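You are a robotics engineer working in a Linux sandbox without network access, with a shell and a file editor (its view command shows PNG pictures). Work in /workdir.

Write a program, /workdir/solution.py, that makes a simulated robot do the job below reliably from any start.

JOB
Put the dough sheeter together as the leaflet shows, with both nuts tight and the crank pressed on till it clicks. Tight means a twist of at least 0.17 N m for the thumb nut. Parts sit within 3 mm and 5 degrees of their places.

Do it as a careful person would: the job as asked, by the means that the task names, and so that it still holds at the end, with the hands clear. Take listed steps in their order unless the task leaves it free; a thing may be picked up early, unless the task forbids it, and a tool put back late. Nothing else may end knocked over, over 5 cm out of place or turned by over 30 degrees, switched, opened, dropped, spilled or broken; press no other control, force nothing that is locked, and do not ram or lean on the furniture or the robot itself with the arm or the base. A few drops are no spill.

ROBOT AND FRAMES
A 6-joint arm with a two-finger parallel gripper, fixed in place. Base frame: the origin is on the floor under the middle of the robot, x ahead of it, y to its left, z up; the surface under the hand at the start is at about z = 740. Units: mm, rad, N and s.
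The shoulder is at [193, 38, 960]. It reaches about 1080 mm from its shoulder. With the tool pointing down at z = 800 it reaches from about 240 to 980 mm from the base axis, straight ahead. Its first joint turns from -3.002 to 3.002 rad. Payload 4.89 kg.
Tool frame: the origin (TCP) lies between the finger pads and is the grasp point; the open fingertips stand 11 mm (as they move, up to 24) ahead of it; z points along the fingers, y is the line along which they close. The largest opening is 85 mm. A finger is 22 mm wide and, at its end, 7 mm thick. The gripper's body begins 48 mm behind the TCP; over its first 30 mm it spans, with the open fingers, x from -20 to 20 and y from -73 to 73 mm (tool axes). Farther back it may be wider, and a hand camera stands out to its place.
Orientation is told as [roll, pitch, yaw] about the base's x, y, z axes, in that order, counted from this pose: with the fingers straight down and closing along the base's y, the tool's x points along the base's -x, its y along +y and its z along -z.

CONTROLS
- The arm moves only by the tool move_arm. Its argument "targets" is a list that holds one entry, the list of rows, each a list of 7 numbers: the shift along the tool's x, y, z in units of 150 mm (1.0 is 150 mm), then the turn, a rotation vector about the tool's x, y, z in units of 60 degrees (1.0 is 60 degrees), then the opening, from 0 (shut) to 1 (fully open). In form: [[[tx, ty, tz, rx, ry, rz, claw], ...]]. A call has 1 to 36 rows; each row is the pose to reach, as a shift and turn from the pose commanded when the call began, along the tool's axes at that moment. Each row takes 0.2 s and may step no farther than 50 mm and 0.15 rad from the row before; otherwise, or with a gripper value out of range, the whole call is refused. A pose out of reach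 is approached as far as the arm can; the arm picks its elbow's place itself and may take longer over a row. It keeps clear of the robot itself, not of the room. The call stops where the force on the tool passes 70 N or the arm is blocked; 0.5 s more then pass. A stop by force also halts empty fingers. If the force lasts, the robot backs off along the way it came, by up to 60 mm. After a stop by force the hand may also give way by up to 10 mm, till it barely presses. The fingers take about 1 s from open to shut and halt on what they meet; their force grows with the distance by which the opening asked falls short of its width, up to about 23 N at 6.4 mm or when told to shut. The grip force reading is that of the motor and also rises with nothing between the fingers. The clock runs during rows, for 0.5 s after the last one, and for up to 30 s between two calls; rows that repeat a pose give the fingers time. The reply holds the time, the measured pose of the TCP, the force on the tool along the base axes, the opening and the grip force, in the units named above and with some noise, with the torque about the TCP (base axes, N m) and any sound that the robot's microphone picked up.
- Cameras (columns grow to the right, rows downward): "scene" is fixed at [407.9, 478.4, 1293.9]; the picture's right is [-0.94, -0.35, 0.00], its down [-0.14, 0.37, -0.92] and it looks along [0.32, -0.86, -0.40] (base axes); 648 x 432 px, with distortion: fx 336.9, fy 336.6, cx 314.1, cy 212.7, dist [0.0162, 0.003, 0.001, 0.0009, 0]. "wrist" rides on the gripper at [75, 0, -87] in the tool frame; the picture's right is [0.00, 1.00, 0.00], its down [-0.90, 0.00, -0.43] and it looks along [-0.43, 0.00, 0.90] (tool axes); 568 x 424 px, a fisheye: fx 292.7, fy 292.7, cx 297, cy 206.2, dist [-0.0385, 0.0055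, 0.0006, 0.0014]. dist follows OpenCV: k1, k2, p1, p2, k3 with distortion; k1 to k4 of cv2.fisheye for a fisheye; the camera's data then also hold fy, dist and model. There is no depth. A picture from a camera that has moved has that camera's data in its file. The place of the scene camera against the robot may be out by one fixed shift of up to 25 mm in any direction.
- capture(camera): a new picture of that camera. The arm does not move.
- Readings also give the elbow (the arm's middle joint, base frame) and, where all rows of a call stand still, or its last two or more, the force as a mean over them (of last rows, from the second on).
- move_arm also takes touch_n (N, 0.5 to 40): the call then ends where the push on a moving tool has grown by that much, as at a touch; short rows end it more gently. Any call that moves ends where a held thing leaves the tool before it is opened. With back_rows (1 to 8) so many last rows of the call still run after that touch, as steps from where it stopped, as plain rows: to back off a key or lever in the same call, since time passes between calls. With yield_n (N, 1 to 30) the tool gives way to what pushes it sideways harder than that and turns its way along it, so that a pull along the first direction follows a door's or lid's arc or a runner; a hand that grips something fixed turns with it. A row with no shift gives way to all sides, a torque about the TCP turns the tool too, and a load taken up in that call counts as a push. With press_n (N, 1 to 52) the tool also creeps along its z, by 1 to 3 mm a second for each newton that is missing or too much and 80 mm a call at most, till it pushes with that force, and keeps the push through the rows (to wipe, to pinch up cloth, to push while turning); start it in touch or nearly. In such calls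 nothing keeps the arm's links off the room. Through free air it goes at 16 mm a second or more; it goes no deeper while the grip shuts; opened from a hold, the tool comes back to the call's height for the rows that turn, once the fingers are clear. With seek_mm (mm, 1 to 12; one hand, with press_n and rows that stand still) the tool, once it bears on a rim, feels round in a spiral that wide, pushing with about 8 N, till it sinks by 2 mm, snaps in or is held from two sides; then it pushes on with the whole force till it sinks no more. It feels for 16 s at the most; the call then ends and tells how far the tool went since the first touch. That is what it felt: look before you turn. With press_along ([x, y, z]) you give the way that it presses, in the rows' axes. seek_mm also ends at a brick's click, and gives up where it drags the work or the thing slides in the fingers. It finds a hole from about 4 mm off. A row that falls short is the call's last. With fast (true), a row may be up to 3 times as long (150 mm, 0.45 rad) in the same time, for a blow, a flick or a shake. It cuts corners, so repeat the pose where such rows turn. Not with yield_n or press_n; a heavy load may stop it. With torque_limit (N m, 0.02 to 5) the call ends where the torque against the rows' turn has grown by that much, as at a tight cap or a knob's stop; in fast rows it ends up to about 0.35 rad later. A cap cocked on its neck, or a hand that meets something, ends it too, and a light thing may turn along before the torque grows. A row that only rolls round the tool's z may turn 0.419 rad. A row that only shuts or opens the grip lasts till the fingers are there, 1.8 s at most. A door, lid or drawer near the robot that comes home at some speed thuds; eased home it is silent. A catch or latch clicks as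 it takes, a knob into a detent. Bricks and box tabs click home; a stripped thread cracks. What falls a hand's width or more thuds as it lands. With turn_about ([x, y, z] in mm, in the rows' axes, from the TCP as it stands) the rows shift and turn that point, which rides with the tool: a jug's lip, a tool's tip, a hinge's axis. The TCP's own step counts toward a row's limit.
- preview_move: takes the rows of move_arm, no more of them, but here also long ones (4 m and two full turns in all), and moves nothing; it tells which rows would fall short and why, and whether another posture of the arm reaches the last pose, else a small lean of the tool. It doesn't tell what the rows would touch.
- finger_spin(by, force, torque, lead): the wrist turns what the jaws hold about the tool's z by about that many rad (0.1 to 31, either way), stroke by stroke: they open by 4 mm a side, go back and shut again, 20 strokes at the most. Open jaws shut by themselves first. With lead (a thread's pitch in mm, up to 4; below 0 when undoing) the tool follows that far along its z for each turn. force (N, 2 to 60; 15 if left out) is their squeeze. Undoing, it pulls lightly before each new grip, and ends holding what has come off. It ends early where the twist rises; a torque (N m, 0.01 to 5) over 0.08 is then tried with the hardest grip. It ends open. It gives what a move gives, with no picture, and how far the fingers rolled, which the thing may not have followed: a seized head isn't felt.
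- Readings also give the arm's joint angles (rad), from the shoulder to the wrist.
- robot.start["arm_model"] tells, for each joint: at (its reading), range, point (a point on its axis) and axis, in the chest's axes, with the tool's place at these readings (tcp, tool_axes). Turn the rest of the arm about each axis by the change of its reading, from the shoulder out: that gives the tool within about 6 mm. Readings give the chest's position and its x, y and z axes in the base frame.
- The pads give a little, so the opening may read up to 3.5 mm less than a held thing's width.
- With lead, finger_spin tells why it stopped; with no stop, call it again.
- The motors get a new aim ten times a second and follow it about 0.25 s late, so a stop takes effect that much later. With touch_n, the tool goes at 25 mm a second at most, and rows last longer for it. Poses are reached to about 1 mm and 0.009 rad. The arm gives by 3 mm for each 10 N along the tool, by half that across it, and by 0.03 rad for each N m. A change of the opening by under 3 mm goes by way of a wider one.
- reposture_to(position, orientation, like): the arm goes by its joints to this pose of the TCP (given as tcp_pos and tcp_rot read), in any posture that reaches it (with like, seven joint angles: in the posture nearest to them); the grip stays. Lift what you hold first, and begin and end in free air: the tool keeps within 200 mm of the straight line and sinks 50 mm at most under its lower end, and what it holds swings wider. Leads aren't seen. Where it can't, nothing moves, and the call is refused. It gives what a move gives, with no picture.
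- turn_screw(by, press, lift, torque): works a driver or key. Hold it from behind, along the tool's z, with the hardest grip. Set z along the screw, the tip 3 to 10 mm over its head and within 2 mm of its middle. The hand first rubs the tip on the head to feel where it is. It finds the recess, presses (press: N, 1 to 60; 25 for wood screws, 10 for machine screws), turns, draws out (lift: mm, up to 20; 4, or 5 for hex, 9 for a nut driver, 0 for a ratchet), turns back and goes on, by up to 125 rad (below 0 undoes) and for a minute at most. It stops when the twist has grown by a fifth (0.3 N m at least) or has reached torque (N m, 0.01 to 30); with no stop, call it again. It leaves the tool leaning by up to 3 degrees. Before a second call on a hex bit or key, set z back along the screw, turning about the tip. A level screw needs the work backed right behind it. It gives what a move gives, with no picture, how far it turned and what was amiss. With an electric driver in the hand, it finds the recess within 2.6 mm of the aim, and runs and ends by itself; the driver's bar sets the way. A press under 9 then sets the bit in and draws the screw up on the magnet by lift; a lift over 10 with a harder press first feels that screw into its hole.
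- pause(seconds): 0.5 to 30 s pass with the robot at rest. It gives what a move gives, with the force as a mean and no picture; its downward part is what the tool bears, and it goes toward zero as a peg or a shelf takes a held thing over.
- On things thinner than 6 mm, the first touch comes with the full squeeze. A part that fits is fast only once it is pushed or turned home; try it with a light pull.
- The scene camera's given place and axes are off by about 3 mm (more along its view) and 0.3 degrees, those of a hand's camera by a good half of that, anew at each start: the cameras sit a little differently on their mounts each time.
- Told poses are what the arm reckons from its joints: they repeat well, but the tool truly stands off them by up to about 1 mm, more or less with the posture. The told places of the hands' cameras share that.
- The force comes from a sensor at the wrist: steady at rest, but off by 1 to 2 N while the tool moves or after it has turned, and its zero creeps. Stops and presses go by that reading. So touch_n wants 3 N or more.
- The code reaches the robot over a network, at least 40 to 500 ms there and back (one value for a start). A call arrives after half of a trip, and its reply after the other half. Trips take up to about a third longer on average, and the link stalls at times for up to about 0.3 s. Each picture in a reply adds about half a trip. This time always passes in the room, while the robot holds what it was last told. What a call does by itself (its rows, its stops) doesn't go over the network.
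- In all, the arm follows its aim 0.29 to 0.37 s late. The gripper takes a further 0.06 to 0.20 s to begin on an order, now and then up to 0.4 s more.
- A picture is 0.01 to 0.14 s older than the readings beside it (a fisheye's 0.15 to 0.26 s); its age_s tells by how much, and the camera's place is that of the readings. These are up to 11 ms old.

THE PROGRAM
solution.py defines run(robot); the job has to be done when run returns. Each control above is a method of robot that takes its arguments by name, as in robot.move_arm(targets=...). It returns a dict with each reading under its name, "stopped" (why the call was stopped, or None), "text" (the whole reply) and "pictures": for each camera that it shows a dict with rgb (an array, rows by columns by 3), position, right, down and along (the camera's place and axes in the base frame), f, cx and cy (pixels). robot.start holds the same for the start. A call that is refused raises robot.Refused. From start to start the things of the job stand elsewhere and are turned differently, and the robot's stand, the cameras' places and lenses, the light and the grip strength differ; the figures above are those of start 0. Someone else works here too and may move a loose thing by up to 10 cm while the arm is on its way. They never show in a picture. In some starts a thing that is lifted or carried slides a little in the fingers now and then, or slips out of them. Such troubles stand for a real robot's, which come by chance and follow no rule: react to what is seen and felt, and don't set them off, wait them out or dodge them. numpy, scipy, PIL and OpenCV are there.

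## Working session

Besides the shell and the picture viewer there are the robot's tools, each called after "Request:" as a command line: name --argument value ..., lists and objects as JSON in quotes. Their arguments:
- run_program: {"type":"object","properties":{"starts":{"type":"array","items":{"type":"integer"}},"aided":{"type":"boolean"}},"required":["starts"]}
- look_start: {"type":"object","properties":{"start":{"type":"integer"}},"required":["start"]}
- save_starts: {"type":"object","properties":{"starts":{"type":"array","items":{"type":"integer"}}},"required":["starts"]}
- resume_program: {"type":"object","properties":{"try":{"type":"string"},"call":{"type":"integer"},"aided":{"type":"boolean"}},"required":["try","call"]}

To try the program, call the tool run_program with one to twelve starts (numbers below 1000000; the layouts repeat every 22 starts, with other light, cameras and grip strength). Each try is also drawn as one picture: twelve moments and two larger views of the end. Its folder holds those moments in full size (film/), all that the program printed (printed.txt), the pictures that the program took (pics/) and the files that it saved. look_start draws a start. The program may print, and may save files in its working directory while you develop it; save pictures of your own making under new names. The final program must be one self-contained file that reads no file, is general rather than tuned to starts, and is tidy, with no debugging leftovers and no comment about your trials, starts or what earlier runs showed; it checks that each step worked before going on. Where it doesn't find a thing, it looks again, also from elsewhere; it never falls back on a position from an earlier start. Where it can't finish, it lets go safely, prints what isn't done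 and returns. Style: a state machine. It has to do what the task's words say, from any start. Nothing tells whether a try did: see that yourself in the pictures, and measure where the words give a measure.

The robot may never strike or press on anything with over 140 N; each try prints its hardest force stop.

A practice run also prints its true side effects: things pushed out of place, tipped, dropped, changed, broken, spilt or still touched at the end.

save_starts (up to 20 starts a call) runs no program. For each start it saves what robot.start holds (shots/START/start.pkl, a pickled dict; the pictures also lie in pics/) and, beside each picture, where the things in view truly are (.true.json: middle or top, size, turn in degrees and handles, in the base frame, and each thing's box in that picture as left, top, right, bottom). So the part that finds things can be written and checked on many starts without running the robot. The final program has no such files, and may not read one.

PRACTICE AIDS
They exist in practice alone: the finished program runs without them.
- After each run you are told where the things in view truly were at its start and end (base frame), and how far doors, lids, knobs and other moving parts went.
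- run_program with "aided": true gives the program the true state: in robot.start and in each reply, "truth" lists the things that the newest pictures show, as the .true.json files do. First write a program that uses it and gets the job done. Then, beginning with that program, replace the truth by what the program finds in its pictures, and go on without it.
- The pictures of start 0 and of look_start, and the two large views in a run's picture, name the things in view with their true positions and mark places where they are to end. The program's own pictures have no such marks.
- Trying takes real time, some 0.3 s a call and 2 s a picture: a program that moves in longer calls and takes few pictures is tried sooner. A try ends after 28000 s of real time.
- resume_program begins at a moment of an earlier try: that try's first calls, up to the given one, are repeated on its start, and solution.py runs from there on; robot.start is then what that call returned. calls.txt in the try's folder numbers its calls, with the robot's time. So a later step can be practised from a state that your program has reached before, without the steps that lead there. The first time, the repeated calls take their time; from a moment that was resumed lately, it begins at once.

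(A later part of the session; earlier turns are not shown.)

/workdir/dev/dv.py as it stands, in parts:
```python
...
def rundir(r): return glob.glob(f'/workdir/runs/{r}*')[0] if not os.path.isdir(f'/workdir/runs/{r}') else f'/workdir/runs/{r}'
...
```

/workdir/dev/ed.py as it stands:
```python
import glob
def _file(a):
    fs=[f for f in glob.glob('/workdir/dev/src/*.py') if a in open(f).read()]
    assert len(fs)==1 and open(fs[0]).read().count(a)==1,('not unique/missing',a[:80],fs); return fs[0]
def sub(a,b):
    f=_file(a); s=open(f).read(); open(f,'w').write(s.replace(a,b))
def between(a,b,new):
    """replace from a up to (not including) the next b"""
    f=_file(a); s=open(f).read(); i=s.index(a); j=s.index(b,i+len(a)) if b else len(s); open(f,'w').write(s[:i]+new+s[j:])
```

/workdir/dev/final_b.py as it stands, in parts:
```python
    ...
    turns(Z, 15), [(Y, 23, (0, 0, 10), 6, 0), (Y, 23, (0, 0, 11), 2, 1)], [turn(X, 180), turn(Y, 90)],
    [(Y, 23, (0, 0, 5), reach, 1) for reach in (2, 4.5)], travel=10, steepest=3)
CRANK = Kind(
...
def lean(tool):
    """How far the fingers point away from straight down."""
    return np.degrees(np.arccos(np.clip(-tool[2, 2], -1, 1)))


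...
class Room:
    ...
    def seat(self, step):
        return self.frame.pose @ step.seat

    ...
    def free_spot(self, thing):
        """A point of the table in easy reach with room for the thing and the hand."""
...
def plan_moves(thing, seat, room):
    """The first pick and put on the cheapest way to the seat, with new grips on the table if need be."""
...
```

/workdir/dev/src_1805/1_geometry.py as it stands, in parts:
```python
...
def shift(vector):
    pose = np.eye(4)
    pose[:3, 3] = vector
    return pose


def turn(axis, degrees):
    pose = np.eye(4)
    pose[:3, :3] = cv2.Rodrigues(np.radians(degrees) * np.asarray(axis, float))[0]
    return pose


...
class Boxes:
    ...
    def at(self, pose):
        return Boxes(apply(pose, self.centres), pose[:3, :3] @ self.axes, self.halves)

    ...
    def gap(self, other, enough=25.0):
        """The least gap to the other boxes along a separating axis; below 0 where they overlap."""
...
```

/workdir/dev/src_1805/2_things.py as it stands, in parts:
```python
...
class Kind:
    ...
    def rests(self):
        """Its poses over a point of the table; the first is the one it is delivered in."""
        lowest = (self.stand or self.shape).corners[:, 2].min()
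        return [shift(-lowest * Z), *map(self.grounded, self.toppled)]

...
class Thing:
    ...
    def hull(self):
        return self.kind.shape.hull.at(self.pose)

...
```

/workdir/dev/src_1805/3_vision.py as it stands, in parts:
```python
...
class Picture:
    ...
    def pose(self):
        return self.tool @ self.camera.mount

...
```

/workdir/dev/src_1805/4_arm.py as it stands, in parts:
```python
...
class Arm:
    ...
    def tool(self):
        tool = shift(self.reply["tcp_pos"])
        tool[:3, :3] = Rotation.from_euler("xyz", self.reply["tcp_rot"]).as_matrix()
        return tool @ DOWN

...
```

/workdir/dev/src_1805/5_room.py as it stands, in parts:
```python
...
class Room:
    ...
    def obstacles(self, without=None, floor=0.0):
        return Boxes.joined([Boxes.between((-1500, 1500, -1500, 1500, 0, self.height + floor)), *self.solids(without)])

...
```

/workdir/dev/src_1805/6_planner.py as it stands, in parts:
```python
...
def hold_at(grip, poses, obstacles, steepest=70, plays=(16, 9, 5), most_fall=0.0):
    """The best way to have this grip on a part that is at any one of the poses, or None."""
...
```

View /workdir/v/m.png

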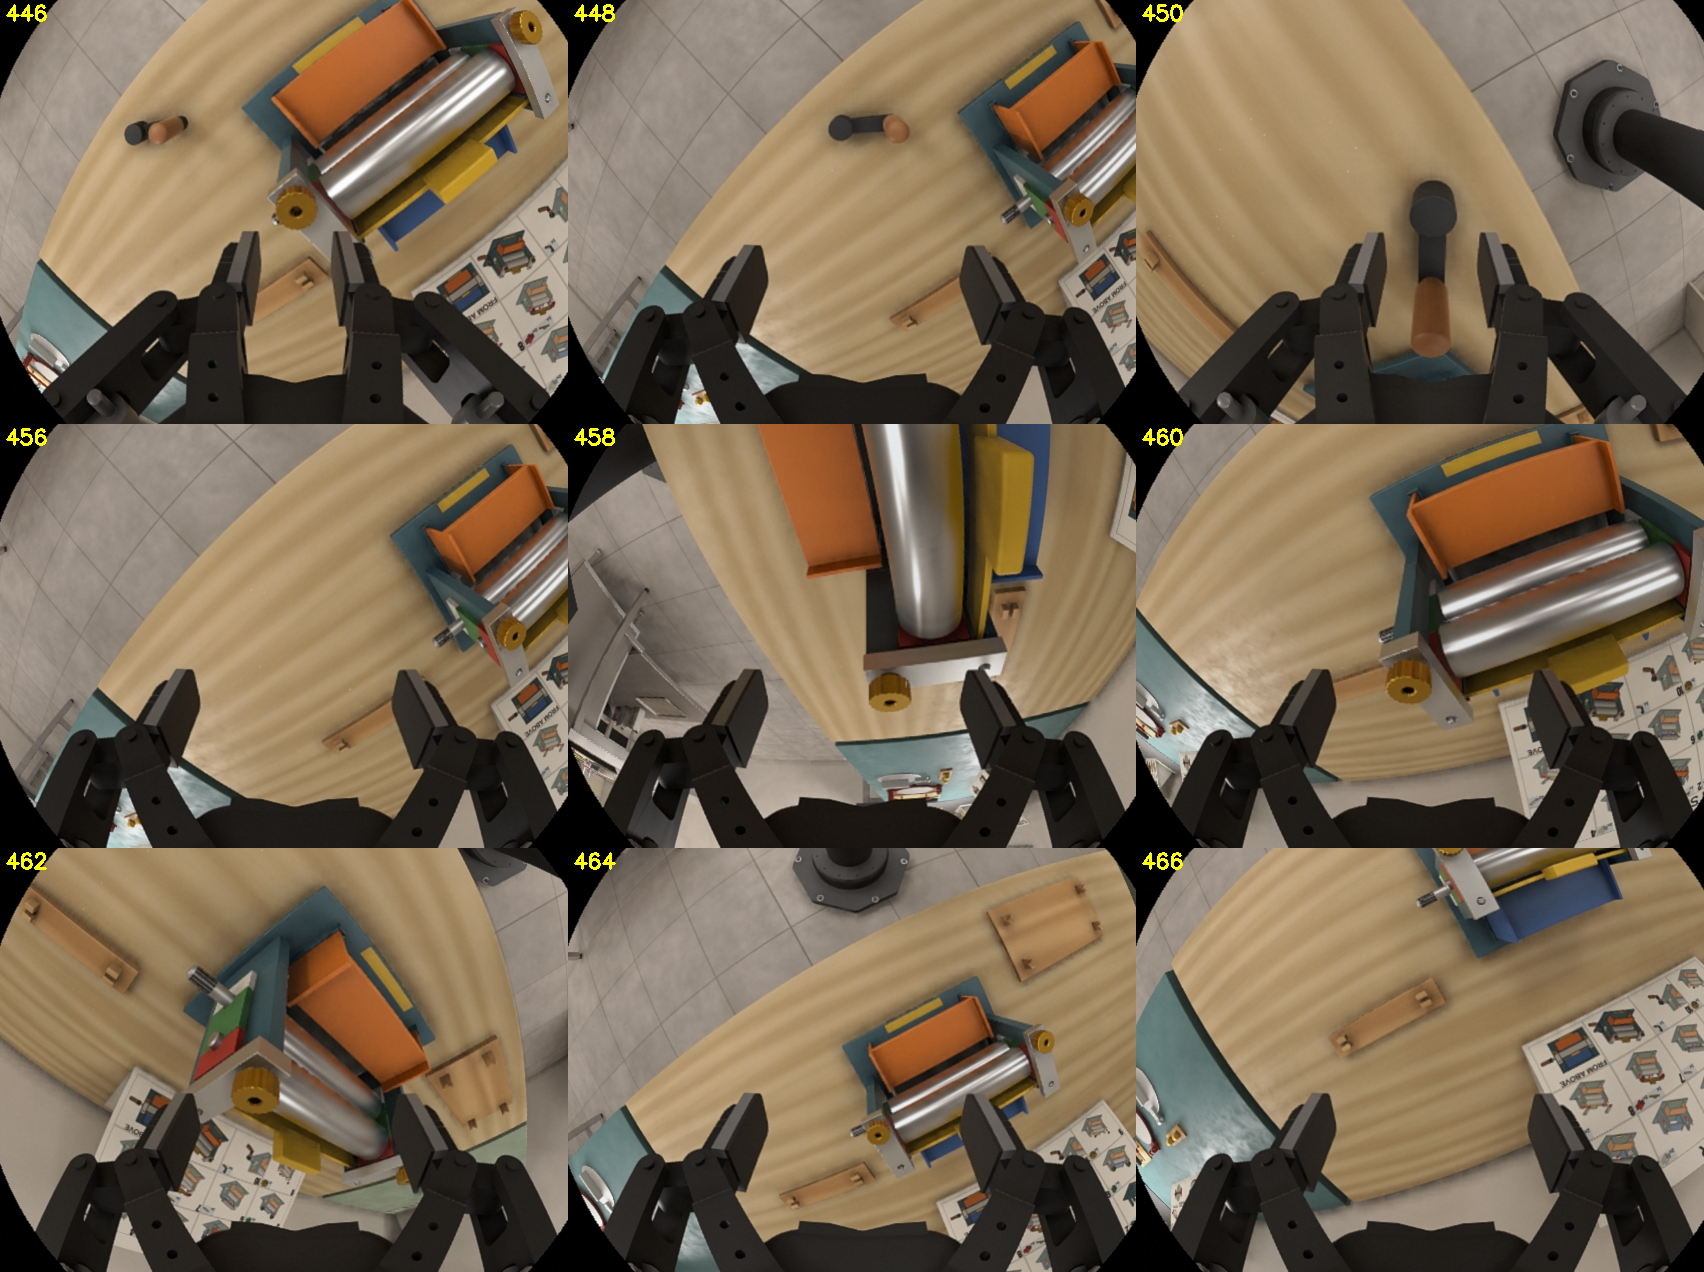

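Request:
run_program --starts '[96,97,98,99,100,101,102,103,104]'

```text
start 96: the program ran to its end; ended at 1259 s after 357 calls; force stops 0; side effects: none; picture: runs/035_start96/film.png
truly, at the start (base frame, mm): feed table middle [614.0, -571.0, 789.0], turned -116.0 degrees; take-off table middle [781.0, -412.0, 772.0], turned -77.0 degrees; flour pan middle [310.0, -703.0, 751.0], turned -127.0 degrees; bed block middle [732.0, -257.0, 751.0], turned -170.0 degrees; bed block middle [189.0, -704.0, 751.0], turned -45.0 degrees; gap block middle [767.0, -186.0, 761.0], turned -20.0 degrees; gap block middle [501.0, -667.0, 761.0], turned 136.0 degrees; top block middle [237.0, -660.0, 750.0], turned -115.0 degrees; top block middle [283.0, -621.0, 750.0], turned 53.0 degrees; plain roller middle [605.0, -225.0, 774.0], turned -42.0 degrees; drive roller middle [539.0, -186.0, 774.0], turned -32.0 degrees; finger guard middle [399.0, -756.0, 776.0], turned -143.0 degrees; cap bar middle [206.0, -575.0, 746.0], turned 155.0 degrees; cap bar middle [316.0, -395.0, 746.0], turned 148.0 degrees; thumb nut middle [396.0, -309.0, 748.0], turned -139.0 degrees; thumb nut middle [110.0, -566.0, 748.0], turned 70.0 degrees
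truly, at the end (base frame, mm): feed table middle [465.0, -556.0, 803.0], turned -135.0 degrees; take-off table middle [385.0, -477.0, 786.0], turned -135.0 degrees; bed block middle [355.0, -586.0, 811.0], turned 45.0 degrees; gap block middle [355.0, -586.0, 843.0], turned 45.0 degrees; top block middle [354.0, -586.0, 875.0], turned -134.0 degrees; top block middle [494.0, -445.0, 875.0], turned 45.0 degrees; plain roller middle [424.0, -516.0, 865.0], turned 135.0 degrees; drive roller middle [414.0, -527.0, 822.0], turned -45.0 degrees; finger guard middle [445.0, -536.0, 882.0], turned -135.0 degrees; cap bar middle [354.0, -586.0, 894.0], turned -135.0 degrees; cap bar middle [493.0, -446.0, 894.0], turned -136.0 degrees; thumb nut middle [474.0, -426.0, 908.0], turned -158.0 degrees; thumb nut middle [334.0, -566.0, 908.0], turned 98.0 degrees; crank middle [309.0, -632.0, 795.0], turned 135.0 degrees; sheeter frame middle [424.0, -516.0, 825.0], turned -135.0 degrees; guard rest middle [400.0, -757.0, 751.0], turned -143.0 degrees
take-off table: it has been moved
left gap block: stopped in row 1: the held thing left the tool; the commanded pose is now the measured one
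right gap block: stopped in row 13: the held thing left the tool; the commanded pose is now the measured one
The dough sheeter is put together.

start 97: the program ran to its end; ended at 1064 s after 312 calls; force stops 0; side effects: none; picture: runs/035_start97/film.png
truly, at the start (base frame, mm): feed table middle [786.0, -493.0, 789.0], turned 73.0 degrees; take-off table middle [710.0, -375.0, 772.0], turned -134.0 degrees; flour pan middle [371.0, -751.0, 751.0], turned -135.0 degrees; bed block middle [903.0, -351.0, 751.0], turned -166.0 degrees; bed block middle [217.0, -703.0, 751.0], turned -114.0 degrees; gap block middle [823.0, -363.0, 761.0], turned -134.0 degrees; gap block middle [296.0, -864.0, 761.0], turned 138.0 degrees; top block middle [665.0, -685.0, 750.0], turned 12.0 degrees; top block middle [284.0, -723.0, 750.0], turned -69.0 degrees; plain roller middle [678.0, -272.0, 774.0], turned -46.0 degrees; drive roller middle [614.0, -228.0, 774.0], turned -35.0 degrees; finger guard middle [511.0, -799.0, 776.0], turned -130.0 degrees; cap bar middle [415.0, -422.0, 746.0], turned 137.0 degrees; cap bar middle [354.0, -658.0, 746.0], turned 163.0 degrees; thumb nut middle [555.0, -368.0, 748.0], turned 125.0 degrees; thumb nut middle [702.0, -601.0, 748.0], turned -84.0 degrees
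truly, at the end (base frame, mm): feed table middle [570.0, -591.0, 803.0], turned 45.0 degrees; take-off table middle [491.0, -512.0, 786.0], turned 45.0 degrees; flour pan middle [531.0, -552.0, 765.0], turned -135.0 degrees; bed block middle [460.0, -622.0, 811.0], turned -135.0 degrees; gap block middle [601.0, -481.0, 843.0], turned -135.0 degrees; gap block middle [460.0, -622.0, 843.0], turned -135.0 degrees; top block middle [601.0, -481.0, 875.0], turned 45.0 degrees; top block middle [460.0, -622.0, 875.0], turned 45.0 degrees; plain roller middle [530.0, -552.0, 865.0], turned 135.0 degrees; drive roller middle [520.0, -563.0, 822.0], turned -45.0 degrees; finger guard middle [550.0, -572.0, 882.0], turned -135.0 degrees; cap bar middle [600.0, -482.0, 894.0], turned -135.0 degrees; cap bar middle [460.0, -621.0, 894.0], turned -135.0 degrees; thumb nut middle [580.0, -461.0, 908.0], turned 77.0 degrees; thumb nut middle [440.0, -601.0, 908.0], turned -108.0 degrees; crank middle [415.0, -667.0, 795.0], turned 134.0 degrees
The dough sheeter is put together.

start 98: the program ran to its end; ended at 1249 s after 360 calls; force stops 0; side effects: none; picture: runs/035_start98/film.png
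truly, at the start (base frame, mm): feed table middle [745.0, -533.0, 789.0], turned -26.0 degrees; take-off table middle [651.0, -432.0, 772.0], turned 52.0 degrees; flour pan middle [349.0, -803.0, 751.0], turned -135.0 degrees; bed block middle [799.0, -318.0, 751.0], turned -36.0 degrees; bed block middle [535.0, -777.0, 751.0], turned 108.0 degrees; gap block middle [895.0, -438.0, 761.0], turned -129.0 degrees; gap block middle [158.0, -633.0, 761.0], turned -41.0 degrees; top block middle [234.0, -880.0, 750.0], turned 73.0 degrees; top block middle [448.0, -883.0, 750.0], turned 24.0 degrees; plain roller middle [619.0, -325.0, 774.0], turned -38.0 degrees; drive roller middle [550.0, -290.0, 774.0], turned -28.0 degrees; finger guard middle [391.0, -845.0, 776.0], turned -133.0 degrees; cap bar middle [288.0, -615.0, 746.0], turned -106.0 degrees; cap bar middle [208.0, -689.0, 746.0], turned -101.0 degrees; thumb nut middle [640.0, -726.0, 748.0], turned 33.0 degrees; thumb nut middle [397.0, -433.0, 748.0], turned -91.0 degrees
truly, at the end (base frame, mm): feed table middle [535.0, -627.0, 803.0], turned -135.0 degrees; take-off table middle [455.0, -547.0, 786.0], turned -135.0 degrees; flour pan middle [495.0, -587.0, 765.0], turned -135.0 degrees; bed block middle [425.0, -657.0, 811.0], turned -135.0 degrees; gap block middle [565.0, -516.0, 843.0], turned -135.0 degrees; gap block middle [425.0, -657.0, 843.0], turned 45.0 degrees; top block middle [425.0, -656.0, 875.0], turned 45.0 degrees; top block middle [565.0, -516.0, 875.0], turned 45.0 degrees; plain roller middle [495.0, -586.0, 865.0], turned -45.0 degrees; drive roller middle [484.0, -598.0, 822.0], turned 135.0 degrees; finger guard middle [515.0, -607.0, 882.0], turned -135.0 degrees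; cap bar middle [565.0, -517.0, 894.0], turned -135.0 degrees; cap bar middle [425.0, -656.0, 894.0], turned -135.0 degrees; thumb nut middle [404.0, -636.0, 908.0], turned 12.0 degrees; thumb nut middle [544.0, -496.0, 908.0], turned -109.0 degrees; crank middle [379.0, -702.0, 795.0], turned -38.0 degrees
left top block: it has been moved
left top block: there is no way to grip it
The dough sheeter is put together.

start 99: the program ran to its end; ended at 1119 s after 304 calls; force stops 0; side effects: none; picture: runs/035_start99/film.png
truly, at the start (base frame, mm): feed table middle [785.0, -511.0, 789.0], turned 36.0 degrees; take-off table middle [702.0, -401.0, 772.0], turned 68.0 degrees; flour pan middle [246.0, -812.0, 751.0], turned -119.0 degrees; bed block middle [796.0, -271.0, 751.0], turned -85.0 degrees; bed block middle [241.0, -714.0, 751.0], turned -34.0 degrees; gap block middle [677.0, -578.0, 761.0], turned -105.0 degrees; gap block middle [115.0, -905.0, 761.0], turned 12.0 degrees; top block middle [452.0, -823.0, 750.0], turned 73.0 degrees; top block middle [156.0, -631.0, 750.0], turned 27.0 degrees; plain roller middle [555.0, -319.0, 774.0], turned -40.0 degrees; drive roller middle [487.0, -282.0, 774.0], turned -29.0 degrees; finger guard middle [318.0, -849.0, 776.0], turned -135.0 degrees; cap bar middle [219.0, -657.0, 746.0], turned -48.0 degrees; cap bar middle [336.0, -449.0, 746.0], turned -19.0 degrees; thumb nut middle [114.0, -659.0, 748.0], turned -19.0 degrees; thumb nut middle [182.0, -568.0, 748.0], turned -2.0 degrees
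truly, at the end (base frame, mm): feed table middle [464.0, -627.0, 803.0], turned -135.0 degrees; take-off table middle [385.0, -547.0, 786.0], turned 45.0 degrees; flour pan middle [425.0, -587.0, 765.0], turned -135.0 degrees; bed block middle [354.0, -657.0, 811.0], turned -135.0 degrees; gap block middle [495.0, -516.0, 843.0], turned -135.0 degrees; gap block middle [354.0, -657.0, 843.0], turned 45.0 degrees; top block middle [495.0, -517.0, 875.0], turned 45.0 degrees; top block middle [354.0, -657.0, 875.0], turned 45.0 degrees; plain roller middle [424.0, -586.0, 865.0], turned 135.0 degrees; drive roller middle [413.0, -598.0, 822.0], turned -45.0 degrees; finger guard middle [445.0, -607.0, 882.0], turned -135.0 degrees; cap bar middle [355.0, -657.0, 894.0], turned 45.0 degrees; cap bar middle [495.0, -517.0, 894.0], turned 45.0 degrees; thumb nut middle [334.0, -636.0, 908.0], turned -18.0 degrees; thumb nut middle [474.0, -496.0, 908.0], turned 9.0 degrees; crank middle [309.0, -702.0, 795.0], turned -45.0 degrees
feed table: it has been moved
The dough sheeter is put together.

start 100: the program ran to its end; ended at 1291 s after 368 calls; force stops 0; side effects: none; picture: runs/035_start100/film.png
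truly, at the start (base frame, mm): feed table middle [706.0, -423.0, 789.0], turned -105.0 degrees; take-off table middle [609.0, -333.0, 772.0], turned -131.0 degrees; flour pan middle [324.0, -664.0, 751.0], turned -124.0 degrees; bed block middle [805.0, -526.0, 751.0], turned 58.0 degrees; bed block middle [247.0, -517.0, 751.0], turned 65.0 degrees; gap block middle [796.0, -181.0, 761.0], turned 84.0 degrees; gap block middle [229.0, -618.0, 761.0], turned 132.0 degrees; top block middle [533.0, -607.0, 750.0], turned -14.0 degrees; top block middle [160.0, -717.0, 750.0], turned 11.0 degrees; plain roller middle [646.0, -176.0, 774.0], turned -48.0 degrees; drive roller middle [585.0, -130.0, 774.0], turned -38.0 degrees; finger guard middle [369.0, -759.0, 776.0], turned -150.0 degrees; cap bar middle [282.0, -434.0, 746.0], turned -167.0 degrees; cap bar middle [197.0, -539.0, 746.0], turned -141.0 degrees; thumb nut middle [432.0, -249.0, 748.0], turned 136.0 degrees; thumb nut middle [126.0, -546.0, 748.0], turned -7.0 degrees
truly, at the end (base frame, mm): feed table middle [499.0, -521.0, 803.0], turned -135.0 degrees; take-off table middle [420.0, -441.0, 786.0], turned 45.0 degrees; flour pan middle [459.0, -481.0, 765.0], turned -135.0 degrees; bed block middle [390.0, -551.0, 811.0], turned 45.0 degrees; gap block middle [530.0, -410.0, 843.0], turned 45.0 degrees; gap block middle [390.0, -551.0, 843.0], turned -135.0 degrees; top block middle [529.0, -410.0, 875.0], turned 45.0 degrees; top block middle [389.0, -551.0, 875.0], turned 45.0 degrees; plain roller middle [460.0, -481.0, 865.0], turned -45.0 degrees; drive roller middle [449.0, -492.0, 822.0], turned 135.0 degrees; finger guard middle [480.0, -501.0, 882.0], turned -135.0 degrees; cap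 bar middle [529.0, -411.0, 894.0], turned -135.0 degrees; cap bar middle [390.0, -551.0, 894.0], turned -135.0 degrees; thumb nut middle [509.0, -390.0, 908.0], turned 113.0 degrees; thumb nut middle [369.0, -530.0, 908.0], turned -9.0 degrees; crank middle [344.0, -597.0, 795.0], turned -44.0 degrees
right bed block: it has been moved
left top block: stopped in row 17: the held thing left the tool; the commanded pose is now the measured one
left top block: it isn't in its place
The dough sheeter is put together.

start 101: the program ran to its end; ended at 1328 s after 397 calls; force stops 0; side effects: none; picture: runs/035_start101/film.png
truly, at the start (base frame, mm): feed table middle [916.0, -400.0, 789.0], turned 140.0 degrees; take-off table middle [722.0, -371.0, 772.0], turned -139.0 degrees; flour pan middle [723.0, -600.0, 751.0], turned -140.0 degrees; bed block middle [925.0, -264.0, 751.0], turned -131.0 degrees; bed block middle [619.0, -706.0, 751.0], turned 170.0 degrees; gap block middle [853.0, -455.0, 761.0], turned -7.0 degrees; gap block middle [308.0, -761.0, 761.0], turned -107.0 degrees; top block middle [477.0, -344.0, 750.0], turned 58.0 degrees; top block middle [390.0, -483.0, 750.0], turned -59.0 degrees; plain roller middle [725.0, -241.0, 774.0], turned -38.0 degrees; drive roller middle [657.0, -206.0, 774.0], turned -28.0 degrees; finger guard middle [436.0, -796.0, 776.0], turned -118.0 degrees; cap bar middle [382.0, -627.0, 746.0], turned 157.0 degrees; cap bar middle [213.0, -781.0, 746.0], turned 51.0 degrees; thumb nut middle [612.0, -359.0, 748.0], turned 126.0 degrees; thumb nut middle [459.0, -435.0, 748.0], turned 135.0 degrees
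truly, at the end (base frame, mm): feed table middle [605.0, -556.0, 803.0], turned 45.0 degrees; take-off table middle [526.0, -477.0, 786.0], turned -135.0 degrees; flour pan middle [566.0, -516.0, 765.0], turned 45.0 degrees; bed block middle [496.0, -585.0, 811.0], turned -135.0 degrees; bed block middle [636.0, -446.0, 811.0], turned -135.0 degrees; gap block middle [636.0, -446.0, 843.0], turned 45.0 degrees; gap block middle [495.0, -586.0, 843.0], turned -135.0 degrees; top block middle [636.0, -446.0, 875.0], turned 45.0 degrees; top block middle [495.0, -586.0, 875.0], turned -135.0 degrees; plain roller middle [566.0, -516.0, 865.0], turned 135.0 degrees; drive roller middle [553.0, -528.0, 822.0], turned -45.0 degrees; finger guard middle [586.0, -536.0, 882.0], turned -135.0 degrees; cap bar middle [636.0, -446.0, 894.0], turned -135.0 degrees; cap bar middle [496.0, -586.0, 894.0], turned 45.0 degrees; thumb nut middle [615.0, -426.0, 908.0], turned 20.0 degrees; thumb nut middle [480.0, -443.0, 751.0], turned -30.0 degrees
flour pan: stopped in row 25: the held thing left the tool; the commanded pose is now the measured one
take-off table: stopped in row 8: the held thing left the tool; the commanded pose is now the measured one
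feed table: stopped in row 10: the held thing left the tool; the commanded pose is now the measured one
right thumb nut: stopped in row 9: the held thing left the tool; the commanded pose is now the measured one
right thumb nut: there is no way to grip it
right thumb nut: there is no way to grip it
right thumb nut: there is no way to grip it
right thumb nut: there is no way to grip it
right thumb nut: there is no way to grip it
Not done: the right thumb nut isn't in its place; the crank isn't in its place.

start 102: the program ran to its end; ended at 1225 s after 324 calls; force stops 0; side effects: none; picture: runs/035_start102/film.png
truly, at the start (base frame, mm): feed table middle [831.0, -338.0, 789.0], turned 119.0 degrees; take-off table middle [894.0, -253.0, 772.0], turned -45.0 degrees; flour pan middle [344.0, -635.0, 751.0], turned -126.0 degrees; bed block middle [817.0, -126.0, 751.0], turned 151.0 degrees; bed block middle [386.0, -496.0, 751.0], turned -81.0 degrees; gap block middle [752.0, -488.0, 761.0], turned -129.0 degrees; gap block middle [634.0, -613.0, 761.0], turned 167.0 degrees; top block middle [113.0, -647.0, 750.0], turned -142.0 degrees; top block middle [240.0, -740.0, 750.0], turned -23.0 degrees; plain roller middle [689.0, -124.0, 774.0], turned -45.0 degrees; drive roller middle [626.0, -80.0, 774.0], turned -35.0 degrees; finger guard middle [433.0, -720.0, 776.0], turned -146.0 degrees; cap bar middle [218.0, -430.0, 746.0], turned 135.0 degrees; cap bar middle [298.0, -456.0, 746.0], turned -35.0 degrees; thumb nut middle [513.0, -219.0, 748.0], turned -174.0 degrees; thumb nut middle [393.0, -322.0, 748.0], turned 33.0 degrees
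truly, at the end (base frame, mm): feed table middle [570.0, -450.0, 803.0], turned -135.0 degrees; take-off table middle [490.0, -371.0, 786.0], turned 45.0 degrees; bed block middle [460.0, -480.0, 811.0], turned 45.0 degrees; gap block middle [460.0, -481.0, 843.0], turned -135.0 degrees; top block middle [460.0, -480.0, 875.0], turned -135.0 degrees; top block middle [601.0, -340.0, 875.0], turned 45.0 degrees; plain roller middle [531.0, -410.0, 865.0], turned -45.0 degrees; drive roller middle [519.0, -421.0, 822.0], turned 135.0 degrees; finger guard middle [551.0, -430.0, 882.0], turned 45.0 degrees; cap bar middle [460.0, -480.0, 894.0], turned -135.0 degrees; cap bar middle [600.0, -341.0, 894.0], turned 45.0 degrees; thumb nut middle [580.0, -320.0, 908.0], turned 149.0 degrees; thumb nut middle [440.0, -460.0, 908.0], turned 15.0 degrees; crank middle [414.0, -526.0, 795.0], turned 134.0 degrees; sheeter frame middle [530.0, -410.0, 825.0], turned -135.0 degrees; guard rest middle [433.0, -722.0, 751.0], turned -146.0 degrees
feed table: it has been moved
The dough sheeter is put together.

start 103: the program ran to its end; ended at 1180 s after 357 calls; force stops 0; side effects: none; picture: runs/035_start103/film.png
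truly, at the start (base frame, mm): feed table middle [654.0, -488.0, 789.0], turned -131.0 degrees; take-off table middle [632.0, -396.0, 772.0], turned -135.0 degrees; flour pan middle [273.0, -801.0, 751.0], turned -129.0 degrees; bed block middle [712.0, -534.0, 751.0], turned -32.0 degrees; bed block middle [129.0, -642.0, 751.0], turned 24.0 degrees; gap block middle [765.0, -310.0, 761.0], turned -49.0 degrees; gap block middle [95.0, -924.0, 761.0], turned 177.0 degrees; top block middle [249.0, -973.0, 750.0], turned -178.0 degrees; top block middle [395.0, -885.0, 750.0], turned -91.0 degrees; plain roller middle [562.0, -339.0, 774.0], turned -52.0 degrees; drive roller middle [504.0, -289.0, 774.0], turned -42.0 degrees; finger guard middle [316.0, -849.0, 776.0], turned -135.0 degrees; cap bar middle [223.0, -691.0, 746.0], turned 152.0 degrees; cap bar middle [149.0, -784.0, 746.0], turned -71.0 degrees; thumb nut middle [545.0, -711.0, 748.0], turned 152.0 degrees; thumb nut middle [454.0, -768.0, 748.0], turned 109.0 degrees
truly, at the end (base frame, mm): feed table middle [463.0, -627.0, 803.0], turned 45.0 degrees; take-off table middle [385.0, -547.0, 786.0], turned 45.0 degrees; flour pan middle [424.0, -587.0, 765.0], turned 45.0 degrees; bed block middle [354.0, -657.0, 811.0], turned 45.0 degrees; gap block middle [495.0, -517.0, 843.0], turned -135.0 degrees; gap block middle [354.0, -658.0, 843.0], turned -135.0 degrees; top block middle [354.0, -657.0, 875.0], turned -135.0 degrees; top block middle [494.0, -517.0, 875.0], turned -134.0 degrees; plain roller middle [425.0, -587.0, 865.0], turned -45.0 degrees; drive roller middle [414.0, -598.0, 822.0], turned 135.0 degrees; finger guard middle [444.0, -607.0, 882.0], turned -135.0 degrees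; cap bar middle [494.0, -517.0, 894.0], turned -135.0 degrees; cap bar middle [353.0, -657.0, 894.0], turned 45.0 degrees; thumb nut middle [474.0, -496.0, 908.0], turned 135.0 degrees; thumb nut middle [334.0, -636.0, 908.0], turned 67.0 degrees; crank middle [309.0, -703.0, 795.0], turned 120.0 degrees
The dough sheeter is put together.

start 104: the program ran to its end; ended at 1257 s after 367 calls; force stops 0; side effects: none; picture: runs/035_start104/film.png
truly, at the start (base frame, mm): feed table middle [838.0, -366.0, 789.0], turned 36.0 degrees; take-off table middle [729.0, -335.0, 772.0], turned -131.0 degrees; flour pan middle [471.0, -829.0, 751.0], turned 55.0 degrees; bed block middle [928.0, -275.0, 751.0], turned 157.0 degrees; bed block middle [309.0, -526.0, 751.0], turned -6.0 degrees; gap block middle [969.0, -390.0, 761.0], turned 21.0 degrees; gap block middle [353.0, -684.0, 761.0], turned -176.0 degrees; top block middle [473.0, -331.0, 750.0], turned 135.0 degrees; top block middle [272.0, -630.0, 750.0], turned -67.0 degrees; plain roller middle [691.0, -214.0, 774.0], turned -35.0 degrees; drive roller middle [621.0, -182.0, 774.0], turned -25.0 degrees; finger guard middle [424.0, -742.0, 776.0], turned -135.0 degrees; cap bar middle [372.0, -407.0, 746.0], turned 79.0 degrees; cap bar middle [402.0, -618.0, 746.0], turned 104.0 degrees; thumb nut middle [664.0, -588.0, 748.0], turned -174.0 degrees; thumb nut middle [192.0, -620.0, 748.0], turned 104.0 degrees
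truly, at the end (base frame, mm): feed table middle [571.0, -521.0, 803.0], turned -135.0 degrees; take-off table middle [491.0, -440.0, 786.0], turned 45.0 degrees; bed block middle [460.0, -551.0, 811.0], turned 45.0 degrees; gap block middle [460.0, -551.0, 843.0], turned 45.0 degrees; top block middle [601.0, -410.0, 875.0], turned 45.0 degrees; top block middle [460.0, -551.0, 875.0], turned 45.0 degrees; plain roller middle [531.0, -481.0, 865.0], turned 135.0 degrees; drive roller middle [520.0, -492.0, 822.0], turned -45.0 degrees; finger guard middle [550.0, -500.0, 882.0], turned -135.0 degrees; cap bar middle [600.0, -411.0, 894.0], turned 45.0 degrees; cap bar middle [461.0, -551.0, 894.0], turned 45.0 degrees; thumb nut middle [580.0, -390.0, 908.0], turned 169.0 degrees; thumb nut middle [440.0, -530.0, 908.0], turned 98.0 degrees; crank middle [415.0, -597.0, 795.0], turned -44.0 degrees; sheeter frame middle [530.0, -481.0, 825.0], turned -135.0 degrees; guard rest middle [425.0, -744.0, 751.0], turned -135.0 degrees
left gap block: stopped in row 1: the held thing left the tool; the commanded pose is now the measured one
finger guard: it didn't go down to its seat
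right top block: stopped in row 7: the held thing left the tool; the commanded pose is now the measured one
The dough sheeter is put together.
```

```bash
cd /workdir/runs; cmp ../solution.py ../dev/final_b.py && echo same; python3 - <<'E'
import cv2,numpy as np,glob
fs=sorted(glob.glob('035_start101/pics/*_wrist.png'))[-3:]
top=np.hstack([cv2.imread(f) for f in fs])
ims=[]
for s in [88,89,90,91,92,93,94,95,96,97,98,99,100,102,103,104]:
    f=sorted(glob.glob(f'03[45]_start{s}/pics/*_wrist.png'))[-1]; im=cv2.resize(cv2.imread(f),(284,212)); cv2.putText(im,str(s),(5,20),0,.7,(0,255,255),2); ims.append(im)
ims+=[0*ims[0]]*2
cv2.imwrite('/workdir/v/m.png',np.vstack([top]+[np.hstack(ims[i:i+6]) for i in (0,6,12)]))
E
ls 035_start103 035_start103/film
```

```text
same
035_start103:
calls.txt
film
film.png
pics
printed.txt
solution.py

035_start103/film:
00_0s.png
01_25s.png
02_109s.png
03_138s.png
04_181s.png
05_237s.png
06_332s.png
07_416s.png
08_517s.png
09_650s.png
10_1010s.png
11_1180s.png
```

View /workdir/v/m.png

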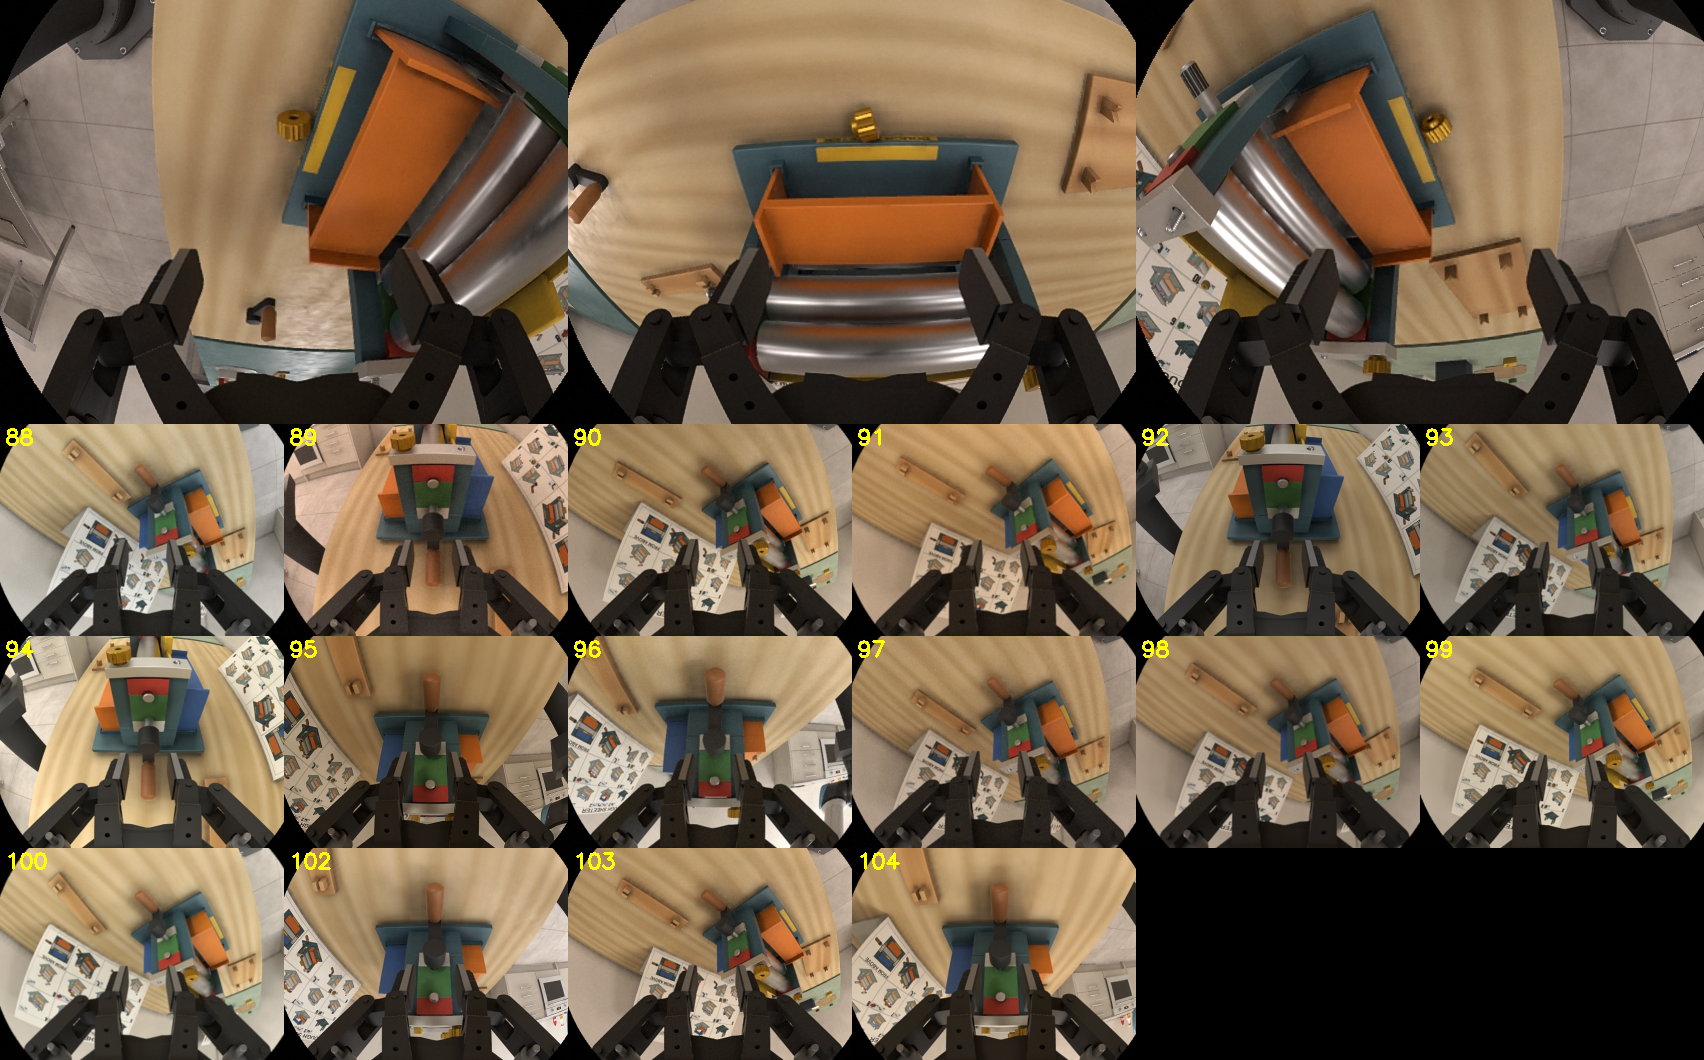

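```bash
cd /workdir/dev; export OMP_NUM_THREADS=1 OPENBLAS_NUM_THREADS=1; cat > t55.py <<'E'
from dv import *
fs=sorted(glob.glob(rundir('030_start79')+'/state_*_prepare.pkl'))
j=[j for j in map(load_job,fs[-5:]) if j.step.name=='right thumb nut'][0]; t=j.part; room=j.room; k=t.kind
base=list(k.spare_pinches); obs=room.obstacles(t)
k.spare_pinches=base+[(Z,16,(0,0,8),2,3),(Z,16,(3,0,8),0,4)]; k.__dict__.pop('grips',None)
G=[g for g in k.grips if g.tool[:3,1].sum()>0 or g.cost>=3]
for place,out in (((-9,-100),-Y),((115,-70),X)):
  for h in (0,15,35,60,90,165,200,270):
    p=room.frame.pose@shift((*place,0))@turn(Z,h+(90 if out is X else 0))@k.rests[2]
    while k.shape.hull.at(p).gap(room.frame.hull)<=0.1: p=shift(room.frame.pose[:3,:3]@out*0.5)@p
    c=[c for c in (0,1,3,4) if any(hold_at(g,[p@w for w in k.alike],obs) for g in G if g.cost==c)]
    print(place,h,c,flush=True)
E
time timeout 100 python3 t55.py
```

```text
(-9, -100) 0 [3, 4]
(-9, -100) 15 [3, 4]
(-9, -100) 35 [4]
(-9, -100) 60 [1]
(-9, -100) 90 [1]
(-9, -100) 165 [3, 4]
(-9, -100) 200 [3, 4]
(-9, -100) 270 [1]
(115, -70) 0 [4]
(115, -70) 15 []
(115, -70) 35 [1]
(115, -70) 60 [1]
(115, -70) 90 []
(115, -70) 165 [3, 4]
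(115, -70) 200 []
(115, -70) 270 []
real	0m26.335s
user	0m25.903s
sys	0m0.089s
```

```bash
cd /workdir/dev; export OMP_NUM_THREADS=1 OPENBLAS_NUM_THREADS=1; cat > e1.py <<'E'
from ed import *
sub('''    [(Y, 23, (0, 0, 5), reach, 1) for reach in (2, 4.5)], travel=10, steepest=3)''',
'''    [*((Y, 23, (0, 0, 5), reach, 1) for reach in (2, 4.5)), (Z, 16, (0, 0, 8), 2, 3), (Z, 16, (3, 0, 8), 0, 4)],
    travel=10, steepest=3)''')
E
python3 e1.py; cat > t56.py <<'E'
from dv import *
fs=sorted(glob.glob(rundir('030_start79')+'/state_*_prepare.pkl'))
j=[j for j in map(load_job,fs[-5:]) if j.step.name=='right thumb nut'][0]; t=j.part; room=j.room; k=t.kind
def chain():
    for i in range(5):
        t0=time.time(); p=plan_moves(t,room.seat(j.step),room)
        print(p and (round(lean(p.pick.tool)),round(lean(p.put.tool)),p.grip.width,p.grip.cost,p.put.part[2,2].round(2),p.final),round(time.time()-t0),'s')
        if not p or p.final: break
        t.pose=p.put.part
    print()
chain()
p=room.frame.pose@shift((-9,-100,0))@turn(Z,195)@k.rests[2]
while k.shape.hull.at(p).gap(room.frame.hull)<=0.1: p=shift(room.frame.pose[:3,:3]@-Y*0.5)@p
t.pose=p; chain()
t.pose=shift(room.free_spot(t))@k.rests[1]; chain()
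E
timeout 100 python3 t56.py; cd ..; cat dev/src/[1-8]*.py > dev/final_c.py; diff dev/final_b.py dev/final_c.py; awk 'length>120' dev/final_c.py
```

```text
(0, 0, 23, 0, np.float64(1.0), True) 2 s

(45, 0, 16, 3, np.float64(0.0), False) 6 s
(45, 45, 23, 1, np.float64(1.0), False) 4 s
(0, 0, 23, 0, np.float64(1.0), True) 2 s

(45, 45, 23, 1, np.float64(0.0), False) 5 s
(45, 45, 23, 1, np.float64(1.0), False) 4 s
(0, 0, 23, 0, np.float64(1.0), True) 2 s

392c392,393
<     [(Y, 23, (0, 0, 5), reach, 1) for reach in (2, 4.5)], travel=10, steepest=3)
---
>     [*((Y, 23, (0, 0, 5), reach, 1) for reach in (2, 4.5)), (Z, 16, (0, 0, 8), 2, 3), (Z, 16, (3, 0, 8), 0, 4)],
>     travel=10, steepest=3)
```

```bash
cd /workdir; cp dev/final_c.py solution.py; python3 -m py_compile solution.py && wc -l solution.py
```

```text
1724 solution.py
```

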